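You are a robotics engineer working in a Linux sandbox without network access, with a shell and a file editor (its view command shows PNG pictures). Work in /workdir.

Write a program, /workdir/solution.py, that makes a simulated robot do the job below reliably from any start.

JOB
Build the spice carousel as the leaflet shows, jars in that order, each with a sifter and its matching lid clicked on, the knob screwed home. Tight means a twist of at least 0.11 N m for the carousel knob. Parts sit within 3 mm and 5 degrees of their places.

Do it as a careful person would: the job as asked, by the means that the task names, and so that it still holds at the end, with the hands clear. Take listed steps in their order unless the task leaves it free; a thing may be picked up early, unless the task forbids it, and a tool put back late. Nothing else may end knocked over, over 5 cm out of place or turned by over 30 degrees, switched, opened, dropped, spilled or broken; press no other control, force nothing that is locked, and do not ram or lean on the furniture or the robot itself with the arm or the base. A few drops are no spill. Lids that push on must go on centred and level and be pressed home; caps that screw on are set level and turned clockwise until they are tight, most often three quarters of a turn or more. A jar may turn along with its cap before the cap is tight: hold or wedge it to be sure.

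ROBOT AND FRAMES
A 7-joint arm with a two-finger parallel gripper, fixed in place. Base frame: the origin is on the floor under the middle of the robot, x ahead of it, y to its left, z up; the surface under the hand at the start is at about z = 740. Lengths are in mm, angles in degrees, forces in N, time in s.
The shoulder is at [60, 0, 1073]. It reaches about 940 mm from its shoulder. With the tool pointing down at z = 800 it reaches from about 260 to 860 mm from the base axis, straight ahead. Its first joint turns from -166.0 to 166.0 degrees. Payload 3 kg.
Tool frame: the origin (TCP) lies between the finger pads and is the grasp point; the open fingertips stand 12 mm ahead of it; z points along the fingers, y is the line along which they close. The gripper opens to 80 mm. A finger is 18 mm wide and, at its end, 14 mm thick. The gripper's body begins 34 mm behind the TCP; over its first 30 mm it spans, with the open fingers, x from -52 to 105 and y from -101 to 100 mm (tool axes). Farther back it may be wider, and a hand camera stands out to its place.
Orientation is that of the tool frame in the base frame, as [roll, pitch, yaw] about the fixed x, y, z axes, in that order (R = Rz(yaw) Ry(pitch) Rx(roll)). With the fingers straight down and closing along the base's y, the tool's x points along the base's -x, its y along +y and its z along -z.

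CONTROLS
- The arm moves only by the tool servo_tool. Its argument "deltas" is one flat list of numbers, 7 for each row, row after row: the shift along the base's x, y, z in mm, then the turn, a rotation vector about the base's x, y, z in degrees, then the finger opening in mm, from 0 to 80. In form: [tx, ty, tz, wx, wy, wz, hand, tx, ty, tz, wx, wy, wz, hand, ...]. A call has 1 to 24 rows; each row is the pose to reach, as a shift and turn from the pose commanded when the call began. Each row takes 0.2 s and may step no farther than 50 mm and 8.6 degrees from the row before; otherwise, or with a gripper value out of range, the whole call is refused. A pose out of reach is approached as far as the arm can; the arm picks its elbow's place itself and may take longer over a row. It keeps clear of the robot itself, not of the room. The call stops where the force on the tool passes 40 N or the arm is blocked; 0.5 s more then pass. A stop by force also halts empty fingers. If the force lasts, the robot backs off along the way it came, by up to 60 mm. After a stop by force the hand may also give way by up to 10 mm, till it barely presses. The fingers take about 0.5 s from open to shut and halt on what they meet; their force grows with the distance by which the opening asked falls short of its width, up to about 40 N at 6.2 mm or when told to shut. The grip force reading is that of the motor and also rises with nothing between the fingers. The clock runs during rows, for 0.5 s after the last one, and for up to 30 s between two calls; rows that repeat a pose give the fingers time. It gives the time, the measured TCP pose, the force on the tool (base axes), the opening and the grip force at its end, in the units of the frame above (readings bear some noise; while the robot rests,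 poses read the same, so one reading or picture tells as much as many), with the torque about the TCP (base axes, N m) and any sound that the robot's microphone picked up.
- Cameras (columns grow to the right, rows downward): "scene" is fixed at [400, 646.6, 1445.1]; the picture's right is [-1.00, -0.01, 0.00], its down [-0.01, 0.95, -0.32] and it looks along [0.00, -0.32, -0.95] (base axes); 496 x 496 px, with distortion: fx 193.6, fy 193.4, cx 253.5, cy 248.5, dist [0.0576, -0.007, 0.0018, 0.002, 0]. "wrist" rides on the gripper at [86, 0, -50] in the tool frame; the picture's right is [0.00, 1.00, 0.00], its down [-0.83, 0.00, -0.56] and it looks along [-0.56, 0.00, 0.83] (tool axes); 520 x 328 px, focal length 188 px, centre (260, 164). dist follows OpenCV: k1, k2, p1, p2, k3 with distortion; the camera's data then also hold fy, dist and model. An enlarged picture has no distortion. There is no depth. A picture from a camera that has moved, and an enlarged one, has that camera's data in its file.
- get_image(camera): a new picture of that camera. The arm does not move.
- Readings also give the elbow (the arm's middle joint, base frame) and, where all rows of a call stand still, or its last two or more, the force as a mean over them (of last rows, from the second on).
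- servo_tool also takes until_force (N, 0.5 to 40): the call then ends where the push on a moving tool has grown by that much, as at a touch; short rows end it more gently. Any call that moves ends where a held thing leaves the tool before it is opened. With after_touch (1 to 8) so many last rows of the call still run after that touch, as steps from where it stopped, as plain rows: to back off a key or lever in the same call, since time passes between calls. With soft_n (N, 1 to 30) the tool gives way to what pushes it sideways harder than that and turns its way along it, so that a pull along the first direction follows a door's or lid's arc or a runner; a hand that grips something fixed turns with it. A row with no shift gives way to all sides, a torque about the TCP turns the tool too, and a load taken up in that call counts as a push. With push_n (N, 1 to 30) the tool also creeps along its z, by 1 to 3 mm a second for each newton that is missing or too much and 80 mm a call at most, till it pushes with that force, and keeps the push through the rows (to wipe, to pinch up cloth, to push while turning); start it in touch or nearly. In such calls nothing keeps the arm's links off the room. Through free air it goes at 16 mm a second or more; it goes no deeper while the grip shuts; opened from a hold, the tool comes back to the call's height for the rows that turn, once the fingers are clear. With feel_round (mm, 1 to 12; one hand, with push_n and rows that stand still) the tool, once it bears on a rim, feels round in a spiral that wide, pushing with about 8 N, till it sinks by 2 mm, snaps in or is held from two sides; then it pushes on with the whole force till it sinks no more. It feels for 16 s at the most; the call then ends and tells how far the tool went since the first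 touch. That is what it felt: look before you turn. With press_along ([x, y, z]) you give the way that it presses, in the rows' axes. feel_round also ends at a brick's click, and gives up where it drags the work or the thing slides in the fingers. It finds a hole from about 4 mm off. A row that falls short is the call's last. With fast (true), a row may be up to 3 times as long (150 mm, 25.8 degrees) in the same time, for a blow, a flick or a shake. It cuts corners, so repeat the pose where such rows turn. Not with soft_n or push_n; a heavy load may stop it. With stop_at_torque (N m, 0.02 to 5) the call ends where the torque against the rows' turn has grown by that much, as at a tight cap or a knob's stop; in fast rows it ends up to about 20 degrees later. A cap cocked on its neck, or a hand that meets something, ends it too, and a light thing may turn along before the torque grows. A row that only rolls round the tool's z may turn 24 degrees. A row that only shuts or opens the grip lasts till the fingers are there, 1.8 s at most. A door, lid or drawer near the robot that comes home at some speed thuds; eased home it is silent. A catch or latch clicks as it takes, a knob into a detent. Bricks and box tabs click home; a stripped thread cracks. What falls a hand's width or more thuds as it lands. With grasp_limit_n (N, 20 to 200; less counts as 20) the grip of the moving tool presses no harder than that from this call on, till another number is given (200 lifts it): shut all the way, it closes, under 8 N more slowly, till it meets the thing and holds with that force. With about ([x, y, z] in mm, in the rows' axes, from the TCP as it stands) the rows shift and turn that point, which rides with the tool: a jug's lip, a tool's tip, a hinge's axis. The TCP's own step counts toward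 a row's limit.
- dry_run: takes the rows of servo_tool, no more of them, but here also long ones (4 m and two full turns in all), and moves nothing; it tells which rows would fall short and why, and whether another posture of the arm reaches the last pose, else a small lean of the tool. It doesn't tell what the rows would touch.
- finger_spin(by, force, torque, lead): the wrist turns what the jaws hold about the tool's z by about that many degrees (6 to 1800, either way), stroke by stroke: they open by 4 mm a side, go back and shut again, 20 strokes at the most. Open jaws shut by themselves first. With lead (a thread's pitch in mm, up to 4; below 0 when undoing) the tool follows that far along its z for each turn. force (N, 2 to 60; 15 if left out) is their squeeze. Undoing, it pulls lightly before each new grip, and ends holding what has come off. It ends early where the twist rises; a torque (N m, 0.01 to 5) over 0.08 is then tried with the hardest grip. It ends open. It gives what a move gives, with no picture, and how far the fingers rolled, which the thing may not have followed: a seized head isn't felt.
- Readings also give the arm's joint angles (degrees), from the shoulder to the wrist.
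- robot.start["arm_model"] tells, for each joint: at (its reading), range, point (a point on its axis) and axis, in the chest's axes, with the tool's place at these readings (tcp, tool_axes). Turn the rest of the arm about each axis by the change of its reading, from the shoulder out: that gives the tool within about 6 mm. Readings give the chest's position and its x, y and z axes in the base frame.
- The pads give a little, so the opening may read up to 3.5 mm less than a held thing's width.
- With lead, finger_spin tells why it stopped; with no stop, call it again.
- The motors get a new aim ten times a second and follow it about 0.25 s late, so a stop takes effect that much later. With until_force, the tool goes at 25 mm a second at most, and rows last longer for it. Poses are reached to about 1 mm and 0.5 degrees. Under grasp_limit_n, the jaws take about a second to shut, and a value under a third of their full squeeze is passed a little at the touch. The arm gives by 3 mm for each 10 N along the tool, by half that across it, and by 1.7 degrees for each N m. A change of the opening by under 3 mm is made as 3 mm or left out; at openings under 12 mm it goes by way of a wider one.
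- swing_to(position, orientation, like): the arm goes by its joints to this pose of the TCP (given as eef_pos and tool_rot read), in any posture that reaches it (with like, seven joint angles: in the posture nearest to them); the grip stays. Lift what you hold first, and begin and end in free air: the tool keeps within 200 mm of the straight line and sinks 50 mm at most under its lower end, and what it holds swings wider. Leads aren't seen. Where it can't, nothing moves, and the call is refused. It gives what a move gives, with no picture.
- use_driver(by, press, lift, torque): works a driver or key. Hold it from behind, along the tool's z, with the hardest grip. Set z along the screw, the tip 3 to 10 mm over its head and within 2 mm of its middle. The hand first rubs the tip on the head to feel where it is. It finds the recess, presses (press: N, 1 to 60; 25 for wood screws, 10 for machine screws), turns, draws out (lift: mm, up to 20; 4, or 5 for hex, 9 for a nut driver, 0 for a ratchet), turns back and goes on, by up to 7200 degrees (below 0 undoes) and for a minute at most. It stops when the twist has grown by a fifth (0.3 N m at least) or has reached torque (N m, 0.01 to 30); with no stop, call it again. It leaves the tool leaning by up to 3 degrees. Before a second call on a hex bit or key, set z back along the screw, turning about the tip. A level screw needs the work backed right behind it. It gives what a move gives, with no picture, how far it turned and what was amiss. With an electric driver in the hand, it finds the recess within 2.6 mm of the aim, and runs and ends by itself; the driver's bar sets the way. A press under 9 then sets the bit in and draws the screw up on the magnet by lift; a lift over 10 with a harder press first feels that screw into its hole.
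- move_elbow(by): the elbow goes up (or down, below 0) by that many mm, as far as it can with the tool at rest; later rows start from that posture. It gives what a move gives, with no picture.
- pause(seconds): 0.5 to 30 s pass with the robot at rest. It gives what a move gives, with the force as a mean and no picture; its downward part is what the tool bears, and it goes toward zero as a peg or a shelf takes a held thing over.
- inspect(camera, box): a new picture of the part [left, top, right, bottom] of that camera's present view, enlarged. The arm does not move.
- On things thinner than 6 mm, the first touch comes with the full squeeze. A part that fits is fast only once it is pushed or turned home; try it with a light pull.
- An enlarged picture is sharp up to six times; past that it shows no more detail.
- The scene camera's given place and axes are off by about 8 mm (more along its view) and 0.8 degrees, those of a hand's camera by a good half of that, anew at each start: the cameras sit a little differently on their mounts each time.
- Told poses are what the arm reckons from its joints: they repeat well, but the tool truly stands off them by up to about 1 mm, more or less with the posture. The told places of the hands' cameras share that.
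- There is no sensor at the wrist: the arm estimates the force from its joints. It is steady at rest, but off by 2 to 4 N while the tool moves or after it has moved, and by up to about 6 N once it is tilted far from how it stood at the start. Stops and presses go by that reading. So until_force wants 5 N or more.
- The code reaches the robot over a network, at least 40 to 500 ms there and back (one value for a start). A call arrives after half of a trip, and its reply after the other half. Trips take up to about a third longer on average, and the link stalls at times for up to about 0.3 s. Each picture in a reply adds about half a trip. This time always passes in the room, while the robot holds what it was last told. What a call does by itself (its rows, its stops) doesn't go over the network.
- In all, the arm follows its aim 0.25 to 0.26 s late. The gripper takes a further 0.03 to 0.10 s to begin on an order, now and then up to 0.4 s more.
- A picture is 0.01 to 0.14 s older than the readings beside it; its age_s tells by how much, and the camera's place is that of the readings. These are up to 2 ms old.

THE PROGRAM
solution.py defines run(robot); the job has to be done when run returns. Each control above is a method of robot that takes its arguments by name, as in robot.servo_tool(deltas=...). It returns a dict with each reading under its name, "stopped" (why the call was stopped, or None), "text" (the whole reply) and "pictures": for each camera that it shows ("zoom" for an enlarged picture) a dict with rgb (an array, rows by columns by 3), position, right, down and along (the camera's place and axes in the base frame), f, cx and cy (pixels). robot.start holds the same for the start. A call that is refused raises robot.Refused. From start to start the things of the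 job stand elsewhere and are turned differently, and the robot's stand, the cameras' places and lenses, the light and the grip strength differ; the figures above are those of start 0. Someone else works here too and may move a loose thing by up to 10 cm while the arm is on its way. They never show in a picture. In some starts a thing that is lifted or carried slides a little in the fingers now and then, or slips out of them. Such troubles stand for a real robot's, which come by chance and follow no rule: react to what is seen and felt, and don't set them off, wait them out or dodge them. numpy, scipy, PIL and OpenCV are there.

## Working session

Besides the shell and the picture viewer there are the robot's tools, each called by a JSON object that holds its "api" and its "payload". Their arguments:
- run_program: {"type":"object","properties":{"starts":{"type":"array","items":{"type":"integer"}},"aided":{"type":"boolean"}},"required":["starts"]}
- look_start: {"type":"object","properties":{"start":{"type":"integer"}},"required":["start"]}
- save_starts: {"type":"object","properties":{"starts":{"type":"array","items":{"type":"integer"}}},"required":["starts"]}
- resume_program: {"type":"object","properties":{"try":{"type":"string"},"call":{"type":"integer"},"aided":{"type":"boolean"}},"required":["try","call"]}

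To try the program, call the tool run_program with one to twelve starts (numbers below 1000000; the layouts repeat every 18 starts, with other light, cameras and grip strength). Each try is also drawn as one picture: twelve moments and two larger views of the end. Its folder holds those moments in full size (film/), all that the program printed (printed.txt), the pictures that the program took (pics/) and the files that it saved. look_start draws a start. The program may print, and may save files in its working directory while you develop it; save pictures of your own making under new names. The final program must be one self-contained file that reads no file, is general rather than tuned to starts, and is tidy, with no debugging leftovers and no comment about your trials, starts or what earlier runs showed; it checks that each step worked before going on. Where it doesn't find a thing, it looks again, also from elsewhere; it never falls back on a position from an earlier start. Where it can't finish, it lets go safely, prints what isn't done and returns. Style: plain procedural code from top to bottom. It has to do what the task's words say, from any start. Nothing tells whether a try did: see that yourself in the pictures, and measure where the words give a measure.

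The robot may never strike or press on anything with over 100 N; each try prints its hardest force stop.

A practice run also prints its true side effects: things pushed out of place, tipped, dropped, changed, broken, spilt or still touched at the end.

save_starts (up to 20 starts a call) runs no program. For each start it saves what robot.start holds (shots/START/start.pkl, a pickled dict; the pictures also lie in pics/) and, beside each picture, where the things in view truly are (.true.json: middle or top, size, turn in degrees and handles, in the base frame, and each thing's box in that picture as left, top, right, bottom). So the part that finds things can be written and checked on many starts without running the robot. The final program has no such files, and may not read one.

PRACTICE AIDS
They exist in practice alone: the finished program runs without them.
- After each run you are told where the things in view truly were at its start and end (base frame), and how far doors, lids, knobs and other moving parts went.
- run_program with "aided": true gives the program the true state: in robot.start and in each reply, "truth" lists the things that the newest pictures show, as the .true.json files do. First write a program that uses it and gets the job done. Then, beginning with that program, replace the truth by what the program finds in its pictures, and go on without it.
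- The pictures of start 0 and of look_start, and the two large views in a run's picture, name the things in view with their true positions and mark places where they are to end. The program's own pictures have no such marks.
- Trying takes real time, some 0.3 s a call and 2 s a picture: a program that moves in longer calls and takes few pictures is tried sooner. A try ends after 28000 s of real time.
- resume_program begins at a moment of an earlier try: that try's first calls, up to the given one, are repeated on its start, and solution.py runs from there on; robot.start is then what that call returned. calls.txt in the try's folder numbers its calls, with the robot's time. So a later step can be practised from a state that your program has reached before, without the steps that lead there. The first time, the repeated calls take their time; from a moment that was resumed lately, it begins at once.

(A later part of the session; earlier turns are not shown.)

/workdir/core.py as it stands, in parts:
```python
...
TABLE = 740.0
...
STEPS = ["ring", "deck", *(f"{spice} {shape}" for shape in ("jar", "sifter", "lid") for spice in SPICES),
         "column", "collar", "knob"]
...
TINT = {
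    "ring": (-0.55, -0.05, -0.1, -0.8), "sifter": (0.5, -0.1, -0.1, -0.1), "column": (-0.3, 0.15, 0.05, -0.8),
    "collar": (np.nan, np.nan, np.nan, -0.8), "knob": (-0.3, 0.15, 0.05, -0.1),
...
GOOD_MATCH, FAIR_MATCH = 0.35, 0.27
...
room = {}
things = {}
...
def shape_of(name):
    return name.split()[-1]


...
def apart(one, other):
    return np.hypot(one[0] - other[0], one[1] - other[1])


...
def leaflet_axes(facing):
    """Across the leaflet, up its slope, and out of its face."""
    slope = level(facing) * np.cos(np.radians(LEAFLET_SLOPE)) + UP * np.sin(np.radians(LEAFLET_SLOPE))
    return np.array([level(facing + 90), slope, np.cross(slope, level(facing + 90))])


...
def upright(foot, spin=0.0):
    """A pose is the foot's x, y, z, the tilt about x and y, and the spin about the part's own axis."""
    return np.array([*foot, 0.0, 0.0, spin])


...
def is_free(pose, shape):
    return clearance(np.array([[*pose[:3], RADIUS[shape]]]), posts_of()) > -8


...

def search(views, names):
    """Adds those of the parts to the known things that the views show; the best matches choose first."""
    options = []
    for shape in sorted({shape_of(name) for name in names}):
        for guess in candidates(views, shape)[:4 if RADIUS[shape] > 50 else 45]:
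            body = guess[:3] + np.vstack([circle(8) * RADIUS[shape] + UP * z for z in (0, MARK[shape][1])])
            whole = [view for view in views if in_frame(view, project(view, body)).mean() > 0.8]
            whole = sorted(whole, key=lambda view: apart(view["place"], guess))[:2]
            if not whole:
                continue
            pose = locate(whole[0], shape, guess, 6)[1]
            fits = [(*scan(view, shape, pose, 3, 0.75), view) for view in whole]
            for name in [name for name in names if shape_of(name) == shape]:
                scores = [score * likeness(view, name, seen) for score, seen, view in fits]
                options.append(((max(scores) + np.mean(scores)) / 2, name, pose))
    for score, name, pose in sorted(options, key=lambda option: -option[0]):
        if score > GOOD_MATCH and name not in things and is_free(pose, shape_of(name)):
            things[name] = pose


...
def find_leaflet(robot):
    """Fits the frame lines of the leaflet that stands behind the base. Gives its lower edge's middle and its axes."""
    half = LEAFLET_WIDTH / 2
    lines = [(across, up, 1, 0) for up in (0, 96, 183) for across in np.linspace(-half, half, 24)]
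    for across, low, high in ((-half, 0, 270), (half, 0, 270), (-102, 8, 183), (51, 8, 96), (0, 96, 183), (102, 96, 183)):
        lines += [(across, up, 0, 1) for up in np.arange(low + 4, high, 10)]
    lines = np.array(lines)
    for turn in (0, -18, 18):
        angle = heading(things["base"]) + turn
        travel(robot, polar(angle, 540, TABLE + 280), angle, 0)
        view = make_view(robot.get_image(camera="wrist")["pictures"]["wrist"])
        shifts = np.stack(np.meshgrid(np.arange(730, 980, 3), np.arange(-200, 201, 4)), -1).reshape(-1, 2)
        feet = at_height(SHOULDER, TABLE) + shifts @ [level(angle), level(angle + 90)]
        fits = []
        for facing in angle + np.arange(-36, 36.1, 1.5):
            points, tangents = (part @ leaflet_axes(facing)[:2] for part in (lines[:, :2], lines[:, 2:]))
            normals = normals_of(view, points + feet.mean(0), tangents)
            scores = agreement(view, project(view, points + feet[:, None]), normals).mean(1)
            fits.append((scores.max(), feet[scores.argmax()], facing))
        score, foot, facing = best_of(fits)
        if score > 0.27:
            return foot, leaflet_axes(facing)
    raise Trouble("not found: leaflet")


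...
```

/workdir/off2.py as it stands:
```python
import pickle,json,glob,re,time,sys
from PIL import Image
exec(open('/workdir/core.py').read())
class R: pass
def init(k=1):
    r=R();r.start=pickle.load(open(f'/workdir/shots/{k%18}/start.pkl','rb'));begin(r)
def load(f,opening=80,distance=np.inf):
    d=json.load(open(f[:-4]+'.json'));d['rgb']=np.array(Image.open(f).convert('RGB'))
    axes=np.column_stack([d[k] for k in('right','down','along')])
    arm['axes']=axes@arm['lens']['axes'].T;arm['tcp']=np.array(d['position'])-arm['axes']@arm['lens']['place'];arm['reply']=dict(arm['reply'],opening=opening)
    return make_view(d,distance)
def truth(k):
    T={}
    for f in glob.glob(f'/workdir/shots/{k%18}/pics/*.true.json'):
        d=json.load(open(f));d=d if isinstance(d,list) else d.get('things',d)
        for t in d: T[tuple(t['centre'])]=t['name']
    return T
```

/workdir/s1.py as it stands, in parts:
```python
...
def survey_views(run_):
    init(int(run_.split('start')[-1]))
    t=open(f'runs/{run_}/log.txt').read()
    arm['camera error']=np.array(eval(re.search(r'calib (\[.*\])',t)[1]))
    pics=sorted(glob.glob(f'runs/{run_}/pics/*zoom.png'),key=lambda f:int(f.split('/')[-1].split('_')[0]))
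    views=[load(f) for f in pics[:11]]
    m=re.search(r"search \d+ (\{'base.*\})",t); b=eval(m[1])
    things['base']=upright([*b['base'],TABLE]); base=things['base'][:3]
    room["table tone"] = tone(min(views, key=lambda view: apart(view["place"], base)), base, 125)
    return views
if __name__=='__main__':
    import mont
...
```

View /workdir/v/a.png

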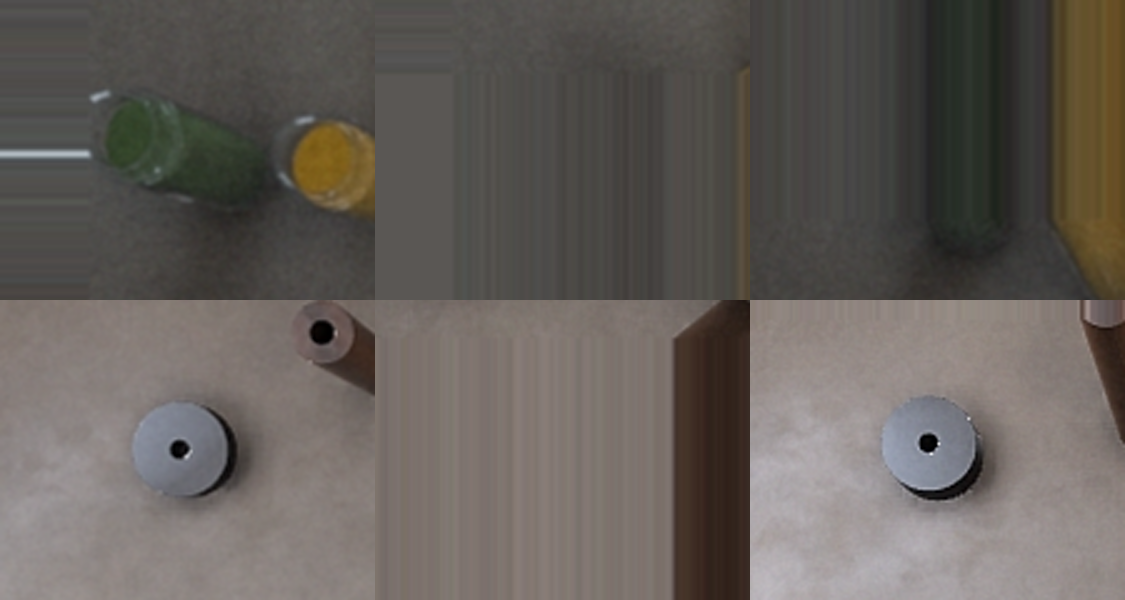

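```bash
cd /workdir && cat > s2.py <<'E'
src=open('/workdir/s1.py').read().split("if __name__")[0]; exec(src)
code=open('core.py').read(); a=code.index('def search'); b=code.index('\n\n\n',a)
exec(code[a:b].replace('    for score, name, pose in sorted(options','    global OPT; OPT=options\n    for score, name, pose in sorted(options').replace('score > GOOD_MATCH','score > 0.2'))
for run_ in sys.argv[1:]:
    views=survey_views(run_)
    t=open(f'runs/{run_}/log.txt').read(); m=re.search(r'leaflet (\[.*?\]) (\[.*?\])',t); sl=eval(m[2])
    room['leaflet']=(np.array(eval(m[1])),leaflet_axes(np.degrees(np.arctan2(sl[1],sl[0]))))
    things['deck']=upright([*eval(re.search(r"search \d+ (\{'base.*\})",t)[1])['deck'],TABLE])
    search(views,[n for n in STEPS if n!='deck'])
    true={n:max(s for s,nn,p in OPT if nn==n and apart(p,things[n])<3) for n in STEPS if n in things and n!='deck'}
    false=sorted([(round(s,2),n,p[:2].round().tolist()) for s,n,p in OPT if is_free(p,shape_of(n))],reverse=True)[:2]
    print(run_,'missing',[n for n in STEPS if n not in things],'low',[(n,round(s,2)) for n,s in sorted(true.items(),key=lambda x:x[1])[:3]],'false',[(float(s),n) for s,n,p in false],flush=True)
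E
sed -i 's/"ring": (-0.55, -0.05, -0.1, -0.8)/"ring": (np.nan, -0.05, -0.1, -0.8)/' core.py
export OMP_NUM_THREADS=1; (python s2.py 042_start{54,55,56,57,58,59} 040_start{36,39,40} > o1.txt 2>&1 &  python s2.py 042_start{60,61,62,63,64,65} 040_start{43,45,50} > o2.txt 2>&1; wait); cat o1.txt o2.txt | sed 's/np.float64//g' | cut -c1-220
```

```text
042_start54 missing [] low [('sage jar', (0.44)), ('turmeric jar', (0.51)), ('garlic jar', (0.59))] false [(0.56, 'collar'), (0.31, 'knob')]
042_start55 missing [] low [('paprika jar', (0.45)), ('turmeric jar', (0.49)), ('pepper jar', (0.51))] false [(0.39, 'collar'), (0.29, 'knob')]
042_start56 missing [] low [('pepper jar', (0.59)), ('garlic jar', (0.62)), ('paprika jar', (0.62))] false [(0.35, 'pepper lid'), (0.34, 'knob')]
042_start57 missing [] low [('sage jar', (0.57)), ('pepper jar', (0.6)), ('turmeric jar', (0.62))] false [(0.27, 'garlic jar'), (0.21, 'garlic jar')]
042_start58 missing [] low [('sage jar', (0.47)), ('garlic jar', (0.55)), ('pepper jar', (0.56))] false [(0.45, 'sage lid'), (0.32, 'turmeric sifter')]
042_start59 missing [] low [('paprika jar', (0.57)), ('sage jar', (0.57)), ('pepper jar', (0.58))] false [(0.56, 'collar'), (0.26, 'knob')]
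040_start36 missing [] low [('sage jar', (0.4)), ('turmeric jar', (0.47)), ('pepper jar', (0.51))] false [(0.51, 'collar'), (0.24, 'knob')]
040_start39 missing [] low [('pepper jar', (0.51)), ('sage jar', (0.53)), ('turmeric jar', (0.58))] false [(0.49, 'collar'), (0.28, 'garlic lid')]
040_start40 missing [] low [('sage jar', (0.46)), ('garlic jar', (0.56)), ('pepper jar', (0.6))] false [(0.32, 'knob'), (0.24, 'turmeric sifter')]
042_start60 missing [] low [('garlic jar', (0.59)), ('pepper jar', (0.59)), ('sage jar', (0.62))] false [(0.45, 'collar'), (0.3, 'garlic jar')]
042_start61 missing [] low [('garlic jar', (0.58)), ('paprika jar', (0.6)), ('sage jar', (0.61))] false [(0.23, 'knob'), (0.23, 'knob')]
042_start62 missing [] low [('paprika jar', (0.54)), ('pepper jar', (0.56)), ('sage jar', (0.58))] false [(0.31, 'knob'), (0.31, 'garlic jar')]
042_start63 missing [] low [('sage jar', (0.28)), ('turmeric jar', (0.39)), ('paprika jar', (0.49))] false [(0.29, 'turmeric sifter'), (0.29, 'sage sifter')]
042_start64 missing [] low [('column', (0.41)), ('sage jar', (0.51)), ('turmeric jar', (0.55))] false [(0.33, 'collar'), (0.29, 'turmeric sifter')]
042_start65 missing [] low [('pepper jar', (0.48)), ('sage jar', (0.53)), ('paprika jar', (0.6))] false [(0.63, 'collar'), (0.52, 'collar')]
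040_start43 missing [] low [('garlic jar', (0.55)), ('paprika jar', (0.63)), ('sage jar', (0.65))] false [(0.33, 'knob'), (0.28, 'knob')]
040_start45 missing [] low [('sage jar', (0.41)), ('paprika jar', (0.56)), ('pepper jar', (0.56))] false [(0.56, 'collar'), (0.29, 'collar')]
040_start50 missing [] low [('pepper jar', (0.45)), ('paprika jar', (0.52)), ('sage jar', (0.53))] false [(0.37, 'collar'), (0.2, 'knob')]
```

```bash
cd /workdir && wc -l core.py && sed -n 1,420p core.py
```

```text
1037 core.py
"""Builds the spice carousel: glide ring, deck, jars, sifters, lids, column, collar and knob."""
import cv2
import numpy as np
from scipy.optimize import least_squares
from scipy.spatial.transform import Rotation

TABLE = 740.0
SHOULDER = np.array([60.0, 0.0, 1073.0])
UP = np.array([0.0, 0.0, 1.0])
CLEAR = TABLE + 200
FINGERTIP = 12.0

# The leaflet's steps. Seen from above, the spices follow each other counter-clockwise.
SPICES = ("sage", "paprika", "turmeric", "garlic", "pepper")
STEPS = ["ring", "deck", *(f"{spice} {shape}" for shape in ("jar", "sifter", "lid") for spice in SPICES),
         "column", "collar", "knob"]
LEAFLET_WIDTH, LEAFLET_LENGTH, LEAFLET_SLOPE = 420.0, 330.0, 60.0

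# Every part is round: (radius, height above its foot) in mm. "rims" are circles that show from
# above, "hulls" are convex profiles, top to bottom, whose outline shows.
SHAPES = {
    "base": dict(rims=[], hulls=[[(82.5, 18), (85, 15.5), (85, 4)], [(3, 181.5), (4, 180), (4, 18)]]),
    "rod": dict(rims=[(3, 181.5)], hulls=[[(3, 181.5), (4, 180), (4, 166)]]),
    "ring": dict(rims=[(5.3, 10), (26, 10)], hulls=[[(26, 10), (26, 0)]]),
    "plate": dict(rims=[(4.2, 42), (14, 42)], hulls=[[(89, 8), (89, 2.5)]]),
    "pocket": dict(rims=[(23.5, 20.1), (26.3, 20.1)], hulls=[]),
    "jar": dict(rims=[(19.2, 60), (18.3, 78.2), (15.4, 77.5), (21.9, 68), (18.5, 68.3)],
                hulls=[[(22, 67), (22, 0)], [(19.2, 60), (19.2, 4)]]),
    "sifter": dict(rims=[(1.6, 15), (17.4, 15)], hulls=[[(17.4, 15), (18.5, 13.6), (18.5, 6.5)]]),
    "lid": dict(rims=[(22.2, 22)], hulls=[[(22.3, 22), (22.3, 0)]]),
    "column": dict(rims=[(5.3, 88), (13.9, 88)], hulls=[[(13.9, 88), (13.9, 0)]]),
    "collar": dict(rims=[(5.3, 9), (18, 9)], hulls=[[(18, 9), (18, 0)]]),
    "knob": dict(rims=[], hulls=[[(10, 34), (16, 30.7), (19, 27), (19, 13.6), (16.2, 12)], [(10, 12), (10, 0)]]),
}
POCKET_CIRCLE = 58.0
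RADIUS = dict(base=85, rod=4, pocket=26.3, ring=26, deck=89, jar=22, sifter=18.5, lid=22.3, column=14, collar=18, knob=19)
HEIGHT = dict(base=181.5, rod=181.5, pocket=20, ring=10, deck=42, jar=78, sifter=15, lid=22, column=88, collar=9, knob=34)

# The circle (radius, height) by which a shape is first noticed from above.
MARK = dict(base=(84, 17), deck=(89, 7), ring=(26, 9), jar=(19.2, 59), sifter=(18.5, 14), lid=(22.3, 21),
            column=(14, 87), collar=(18, 8), knob=(19, 25))
# A part's top beside the table, as log ratios: brightness, red to green, green to blue, and its
# middle to the rest of it. Brass mirrors the light in any colour.
TINT = {
    "ring": (np.nan, -0.05, -0.1, -0.8), "sifter": (0.5, -0.1, -0.1, -0.1), "column": (-0.3, 0.15, 0.05, -0.8),
    "collar": (np.nan, np.nan, np.nan, -0.8), "knob": (-0.3, 0.15, 0.05, -0.1),
    "sage jar": (-0.25, -0.3, 0.35, 0), "paprika jar": (-0.4, 0.8, 0.1, 0), "turmeric jar": (0, 0.2, 0.95, 0),
    "garlic jar": (0.45, 0, 0.05, 0), "pepper jar": (-0.6, 0, -0.05, 0),
    "sage lid": (-0.25, -0.5, 0.35, 0), "paprika lid": (-0.25, 0.9, 0, 0), "turmeric lid": (0.1, 0.05, 1.15, 0),
    "garlic lid": (0.65, -0.05, -0.05, 0), "pepper lid": (-0.5, -0.05, -0.1, 0),
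}
# The share of a part's edges that must show: where it is searched for, and where it is expected.
GOOD_MATCH, FAIR_MATCH = 0.35, 0.27

# The width between the pads, the grasp point's height above the foot, and the hand's lean. A
# leaning hand doesn't wedge thin walls in its pads, and lets the rod pass between palm and camera.
WIDTH = dict(ring=52, deck=28, jar=44, sifter=37, lid=44.6, column=28, collar=36, knob=38)
HOLD = dict(ring=13, deck=36, jar=58, sifter=18, lid=17, column=82, collar=13, knob=22)
LEAN = dict(ring=38, deck=38, jar=25, sifter=25, lid=25, column=25, collar=25, knob=0)
LOWEST_ON_ROD = TABLE + 93.5

# The height of each part's foot in the carousel, and what the part goes onto if not the rod.
SEAT = dict(rod=0, ring=18, deck=28, pocket=28, jar=36, sifter=107.5, lid=104, column=70, collar=158, knob=167.5)
ONTO = dict(jar="pocket", sifter="jar", lid="sifter")
THREAD_LENGTH, THREAD_PITCH, KNOB_TORQUE = 8.0, 1.25, 0.2

arm = {}
room = {}
things = {}


class Trouble(Exception):
    """A step didn't work."""


def shape_of(name):
    return name.split()[-1]


def heading(point):
    return np.degrees(np.arctan2(point[1] - SHOULDER[1], point[0] - SHOULDER[0]))


def reach(point):
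    return apart(point, SHOULDER)


def apart(one, other):
    return np.hypot(one[0] - other[0], one[1] - other[1])


def level(angle):
    return np.array([np.cos(np.radians(angle)), np.sin(np.radians(angle)), 0.0])


def at_height(point, z):
    return np.array([point[0], point[1], z], float)


def polar(angle, radius, z):
    return at_height(SHOULDER + radius * level(angle), z)


def circle(count):
    return np.array([level(angle) for angle in np.arange(count) * 360 / count])


def attitude(yaw, lean):
    """Tool axes with the camera looking toward yaw; a positive lean swings the camera side up."""
    return Rotation.from_euler("yz", [lean, yaw], degrees=True).as_matrix() @ np.diag([-1.0, 1.0, -1.0])


# ---------------------------------------------------------------- choosing a posture

def linkage(angles):
    """The joints' points and axes and the tool's place and axes at these joint angles."""
    model = arm["model"]
    turn, offset, points, axes = np.eye(3), np.array(arm["reply"]["chest position"], float), [], []
    for point, axis, change in zip(model["point"], model["axis"], np.radians(angles - model["at"])):
        points.append(turn @ point + offset)
        axes.append(turn @ axis)
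        step = cv2.Rodrigues(axes[-1] * change)[0]
        turn, offset = step @ turn, step @ (offset - points[-1]) + points[-1]
    return np.array(points), np.array(axes), turn @ model["tcp"] + offset, turn @ np.transpose(model["tool_axes"])


def posture(tcp, yaw, lean):
    """The linkage that reaches a pose with the elbow up and no joint near its end, or None."""
    angles = np.array([heading(tcp), 20.0, 0.0, 115.0, 0.0, 45.0, heading(tcp) - yaw])
    goal, moving = attitude(yaw, lean), [0, 1, 3, 4, 5, 6]
    low, high = np.transpose(arm["model"]["range"])
    for _ in range(40):
        points, axes, place, tool = linkage(angles)
        miss = np.r_[tcp - place, 300 * cv2.Rodrigues(goal @ tool.T)[0].ravel()]
        if np.linalg.norm(miss) < 0.5:
            inside = (angles > low + 5).all() and (angles < high - 5).all() and angles[3] > 33
            return (points, axes) if inside else None
        jacobian = np.hstack([np.cross(axes, place - points), 300 * axes])[moving].T
        change = np.degrees(np.linalg.solve(jacobian.T @ jacobian + 30 * np.eye(6), jacobian.T @ miss))
        angles[moving] += change / max(1.0, np.abs(change).max() / 15)
    return None


def block(xs, ys, zs, radius=0.0):
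    return np.array([(x, y, z, radius) for x in xs for y in ys for z in zs], float)


def hand_balls(tcp, yaw, lean, opening):
    """The fingers, palm, camera and wrist as balls (x, y, z, radius), too close together for the rod to pass."""
    gap, palm = opening / 2, np.linspace(-93, 93, 14)
    balls = np.vstack([
        block((-9, 0, 9), (-gap - 14, -gap, gap, gap + 14), (-8, FINGERTIP)),
        block((-10, 0, 10), (-gap - 26, gap + 26), (-28,)),
        block((-11, 0, 11), palm, (-44,), 9),
        block((-12, 12), palm, (-60, -76), 11),
        block((-15, 15), palm, (-94, -112), 12),
        block((-44, -32), (-9, 9), (-57, -73, -89), 9),
        block((35, 50, 65, 80), (0,), (-84,), 10),
        *(block((x,), (-11, 0, 11), (z,), 5) for x, z in ((80, -71), (91, -65), (101, -60), (109, -71), (117, -82))),
        block((0,), (0,), (-150, -205), 50),
        block((0,), (-65, 65), (-150,), 35)])
    balls[:, :3] = balls[:, :3] @ attitude(yaw, lean).T + tcp
    return balls


def least_height(lean):
    """How far the leaning hand reaches below the tool's point."""
    balls = hand_balls(np.zeros(3), 0, lean, 0)
    return float((balls[:, 3] - balls[:, 2]).max())


def forearm_balls(points, axes):
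    line = np.linspace(points[4], points[3], 10)
    centres = np.vstack([line[:5] + side * axes[5] for side in (-75, 0, 75)] + [line[5:]])
    return np.column_stack([centres, np.full(len(centres), 57.0)])


def posts_of(*without):
    """The known things as upright posts (x, y, radius, top)."""
    posts = []
    for name, pose in things.items():
        shape = shape_of(name)
        tiers = dict(base=[(85, 18), (4, 181.5)], deck=[(89, 20), (14, 42)]).get(shape, [(RADIUS[shape], HEIGHT[shape])])
        if name not in without:
            posts += [(pose[0], pose[1], radius, pose[2] + z) for radius, z in tiers]
    return np.reshape(posts, (-1, 4))


def leaflet_axes(facing):
    """Across the leaflet, up its slope, and out of its face."""
    slope = level(facing) * np.cos(np.radians(LEAFLET_SLOPE)) + UP * np.sin(np.radians(LEAFLET_SLOPE))
    return np.array([level(facing + 90), slope, np.cross(slope, level(facing + 90))])


def clearance(balls, posts):
    """The least gap between balls and posts or the leaflet."""
    aside = np.linalg.norm(balls[:, None, :2] - posts[:, :2], axis=2) - posts[:, 2]
    above = balls[:, 2:3] - posts[:, 3]
    gaps = np.hypot(np.maximum(aside, 0), np.maximum(above, 0)) + np.minimum(np.maximum(aside, above), 0)
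    gaps = gaps.min(1, initial=np.inf)
    if room["leaflet"]:
        foot, axes = room["leaflet"]
        across, up, front = axes @ (balls[:, :3] - foot).T
        out = np.array([np.abs(across) - LEAFLET_WIDTH / 2, up - LEAFLET_LENGTH, front]) - 5
        gaps = np.minimum(gaps, np.linalg.norm(np.maximum(out, 0), axis=0) + np.minimum(out.max(0), 0))
    return float((gaps - balls[:, 3]).min())


def choose_yaw(point, lean, opening, posts, aside=0.0, beyond=0.0, enough=18.0):
    """The yaw that keeps hand and forearm clear at a point, or aside of it along the jaws. Gives gap and yaw.

    The arm must also reach high above that place, and high above a place that far beyond it.
    """
    options = []
    for yaw in heading(point) + np.arange(-105, 203, 7.5):
        tcp = point + aside * level(yaw + 90)
        gap = min(clearance(hand_balls(tcp, yaw, lean, opening), posts), enough)
        options.append((gap - 0.005 * abs(yaw - arm["yaw"]), gap, yaw, tcp))
    best = -10.0, -np.inf, None
    for worth, gap, yaw, tcp in sorted(options, key=lambda option: -option[0]):
        if worth <= best[0]:
            break
        links, high = posture(tcp, yaw, lean), at_height(tcp, max(CLEAR + 70, tcp[2]))
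        if links and all(posture(high + far * level(yaw), yaw, lean) for far in {0.0, beyond}):
            loss = max(0.0, gap - clearance(forearm_balls(*links), posts))
            if worth - loss > best[0]:
                best = worth - loss, gap - loss, yaw
    return best[1:]


# ---------------------------------------------------------------- moving

def take(reply):
    """Keeps the readings of a reply."""
    axes = Rotation.from_euler("xyz", reply["tool_rot"], degrees=True).as_matrix()
    tcp = np.array(reply["eef_pos"], float)
    turn = (np.degrees(np.arctan2(-axes[0, 1], axes[1, 1])) - heading(tcp) + 135) % 360 - 135
    yaw = heading(tcp) + turn
    arm.update(reply=reply, tcp=tcp, axes=axes, yaw=yaw, lean=-np.degrees(np.arcsin(axes[:, 2] @ level(yaw))))
    arm["snapped"] = arm["snapped"] or "snap" in reply["text"]
    return reply


def between(start, goal):
    """Poses (tcp, yaw, lean) from start to goal, swinging round the shoulder."""
    a, b = (np.array([heading(p), reach(p), p[2], yaw, lean]) for p, yaw, lean in (start, goal))
    change = np.abs(b - a)
    length = np.linalg.norm([np.radians(change[0]) * max(a[1], b[1]), change[1], change[2]])
    count = int(np.ceil(max(length / 42, np.hypot(change[3], change[4]) / 7.8)))
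    return [(polar(*c[:3]), c[3], c[4]) for c in np.linspace(a, b, count + 1)[1:]]


def follow(robot, *goals):
    """Moves through free air along poses."""
    poses, last = [], (arm["tcp"], arm["yaw"], arm["lean"])
    for goal in goals:
        poses += between(last, goal)
        last = goal
    poses.append(last)
    for first in range(0, len(poses), 22):
        chunk, rows = poses[first:first + 22], []
        for tcp, yaw, lean in chunk:
            turn = Rotation.from_matrix(attitude(yaw, lean) @ arm["axes"].T).as_rotvec(degrees=True)
            rows += [*(tcp - arm["tcp"]), *turn, arm["grip"]]
        reply = take(robot.servo_tool(deltas=[float(v) for v in rows]))
        if reply["stopped"] or np.linalg.norm(arm["tcp"] - chunk[-1][0]) > 12:
            raise Trouble(f"the move ended early ({reply['stopped'] or 'out of reach'})")


def travel(robot, tcp, yaw, lean):
    """Goes up, across above everything on the table and clear of the leaflet, and down."""
    z = CLEAR + max(15, -foot_offset()[2] if arm["load"] else 0)
    first = at_height(arm["tcp"], max(z, arm["tcp"][2])), arm["yaw"], arm["lean"]
    last = at_height(tcp, max(z, tcp[2])), yaw, lean
    inward = []
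    if not all(posture(*pose) and clearance(hand_balls(*pose, 80), np.zeros((0, 4))) > 40 for pose in between(first, last)):
        inward = [(polar(heading(p), np.clip(reach(p), 480, 640), p[2]), *turn) for p, *turn in (first, last)]
    follow(robot, first, *inward, last)
    if abs(arm["reply"]["joint angles"][2]) > 25:
        take(robot.move_elbow(by=150))
    if np.linalg.norm(tcp - arm["tcp"]) > 2:
        follow(robot, (tcp, yaw, lean))


def shift(robot, by, step=40.0, rest=1, **options):
    """A straight move from where the tool is."""
    count = int(np.clip(np.ceil(np.linalg.norm(by) / step), 1, 24 - rest))
    parts = [*np.linspace(0, 1, count + 1)[1:], *[1.0] * rest]
    rows = [float(v) for part in parts for v in (*(by * part), 0, 0, 0, arm["grip"])]
    return take(robot.servo_tool(deltas=rows, **options))


def touch_down(robot, z, step=2.0, force=7):
    """Lowers the tool to height z or until it bears on something. Gives how far it stays above z."""
    shift(robot, UP * (z - arm["tcp"][2]), step, until_force=force)
    return arm["tcp"][2] - z


def rise(robot):
    shift(robot, UP * max(CLEAR + 15 - arm["tcp"][2], 40), step=30)


def set_grip(robot, opening):
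    arm["grip"] = float(opening)
    shift(robot, np.zeros(3), rest=2)


# ---------------------------------------------------------------- seeing

def make_view(picture, distance=np.inf):
    """A picture with its edges: for each pixel the doubled angle of the edge, as long as the edge is distinct."""
    blur = np.clip(0.45 * picture["f"] / distance, 0.9, 1.8)
    smooth = cv2.GaussianBlur(np.sqrt(picture["rgb"].astype(np.float32)), (0, 0), blur)
    gx, gy = (cv2.Sobel(smooth, cv2.CV_32F, *order, scale=0.125) for order in ((1, 0), (0, 1)))
    xx, yy, xy = (gx * gx).sum(2), (gy * gy).sum(2), (gx * gy).sum(2)
    noise = max(float(np.percentile(xx + yy, 30)), 1.6e-4 / blur ** 2)
    axes = Rotation.from_matrix(np.column_stack([picture[key] for key in ("right", "down", "along")])).as_matrix()
    return dict(rgb=picture["rgb"], smooth=smooth, grain=np.sqrt(noise),
                field=np.dstack([xx - yy, 2 * xy]) / (xx + yy + 12 * noise)[..., None],
                place=np.array(picture["position"], float), axes=axes, f=picture["f"],
                centre=np.array([picture["cx"], picture["cy"]]), size=np.array(picture["rgb"].shape[1::-1]),
                tcp=arm["tcp"], tool=arm["axes"], opening=arm["reply"]["opening"])


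def camera_of(view, error=None):
    """Place, axes and focal length, corrected by the error of the camera's mount."""
    error = arm["camera error"] if error is None else error
    axes = view["axes"] @ Rotation.from_rotvec(error[3:6], degrees=True).as_matrix()
    return view["place"] + view["axes"] @ error[:3], axes, view["f"] * (1 + error[6] / 100)


def project(view, points, error=None):
    place, axes, f = camera_of(view, error)
    local = (points - place) @ axes
    return view["centre"] + f * local[..., :2] / np.maximum(local[..., 2:], 1.0)


def sample(image, pixels):
    grid = (pixels - 0.5).astype(np.float32)
    rows = grid.reshape(-1, grid.shape[-2], 2)
    values = cv2.remap(image, rows, None, cv2.INTER_LINEAR, borderMode=cv2.BORDER_REPLICATE)
    return values.reshape(*grid.shape[:-1], -1)


def in_frame(view, pixels):
    return ((pixels > 3) & (pixels < view["size"] - 3)).all(-1)


def in_sight(view, points):
    """Which points lie in the picture and not behind a finger."""
    seen = in_frame(view, project(view, points))
    eye = (camera_of(view)[0] - view["tcp"]) @ view["tool"]
    rays = (points - view["tcp"]) @ view["tool"] - eye
    for side in (-10.0, 0.0, 10.0):
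        part = (side - eye[0]) / np.where(np.abs(rays[..., 0]) > 1e-3, rays[..., 0], 1e-3)
        hit = eye + part[..., None] * rays
        out = np.abs(hit[..., 1]) - view["opening"] / 2 - np.clip(-hit[..., 2] - 12, 0, 12) * 0.5
        seen &= ~((part > 0) & (part < 1.1) & (hit[..., 2] < 13) & (out > -1.5) & (out < 24))
    return seen


def enlarge(robot, box, distance=np.inf):
    return make_view(robot.inspect(camera="wrist", box=[float(v) for v in box])["pictures"]["zoom"], distance)


def look(robot, shape, pose, margin):
    """A picture of the hand's camera, enlarged on a part and a margin round it."""
    ring = circle(12) * (RADIUS[shape] + margin)
    points = pose[:3] + np.vstack([ring + UP * 160 * (shape == "rod"), ring + UP * (HEIGHT[shape] + 3)])
    lens, size = arm["lens"], arm["lens"]["size"]
    eye = arm["tcp"] + arm["axes"] @ lens["place"]
    pixels = project(dict(lens, place=eye, axes=arm["axes"] @ lens["axes"]), points)
    low, high = np.clip(pixels.min(0), 0, size), np.clip(pixels.max(0), 0, size)
    half = np.clip(((high - low) / size).max(), 1 / 6, 1) * size / 2
    if half[0] > 0.48 * size[0]:
        return make_view(robot.get_image(camera="wrist")["pictures"]["wrist"])
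    middle = np.clip((low + high) / 2, half, size - half)
    return enlarge(robot, [*(middle - half), *(middle + half)], np.linalg.norm(points.mean(0) - eye))


def hidden(shape, points, eye):
    """Which points of an opaque part lie behind its own body, in its own frame."""
    rays = (eye - points) / np.linalg.norm(eye - points, axis=1)[:, None]
    path = points[:, None] + rays[:, None] * np.arange(1.0, 30.0)[:, None]
    behind = np.zeros(len(points), bool)
    for hull in SHAPES[shape]["hulls"] * (shape not in ("jar", "base")):
        radii, heights = np.transpose(hull[::-1])
        behind |= (np.linalg.norm(path[..., :2], axis=2) < np.interp(path[..., 2], heights, radii, 0, 0) - 0.6).any(1)
    return behind


def outline(shape, eye):
    """Points and tangents of the edges that a part shows to an eye, in its own frame; the deck with its load."""
    if shape == "deck":
        middles = [("plate", np.zeros(3))]
        for spice, middle in zip(SPICES, POCKET_CIRCLE * circle(5)):
            top = shape_of((["pocket"] + [name for name in room["mounted"] if spice in name])[-1])
            middles.append((top, middle + UP * (SEAT[top] - SEAT["deck"])))
        pieces = [(middle, *outline(piece, eye - middle)) for piece, middle in middles]
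        return np.vstack([middle + points for middle, points, _ in pieces]), np.vstack([piece[2] for piece in pieces])
    points, tangents = [], []
    for r, z in SHAPES[shape]["rims"]:
        ring = circle(int(12 + 1.5 * r))
        points.append(r * ring + UP * z)
        tangents.append(np.cross(UP, ring))
    for hull in SHAPES[shape]["hulls"]:
        steps = np.diff(hull, axis=0)
        normals = np.vstack([(0, 1), np.column_stack([-steps[:, 1], steps[:, 0]]), (0, -1)])
        for k, (r, z) in enumerate(hull):
            ring = circle(int(20 + 1.5 * r))
            ray = eye - r * ring - UP * z
            above, below = ((ray * (n[0] * ring + n[1] * UP)).sum(1) > 0 for n in normals[k:k + 2])
            points.append((r * ring + UP * z)[above != below])
            tangents.append(np.cross(UP, ring)[above != below])
        for (r, z), (dr, dz), n in zip(hull, steps, normals[1:]):
            cosine = (n[0] * r - n[1] * (eye[2] - z)) / (n[0] * np.hypot(*eye[:2]) + 1e-9)
            if abs(cosine) < 1:
                slant = np.hypot(*eye[:2]) / np.linalg.norm(eye - UP * z)
                count = int(np.clip(np.hypot(dr, dz) * slant / 2, 1, 16))
                parts = (np.arange(count)[:, None] + 0.5) / count
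```

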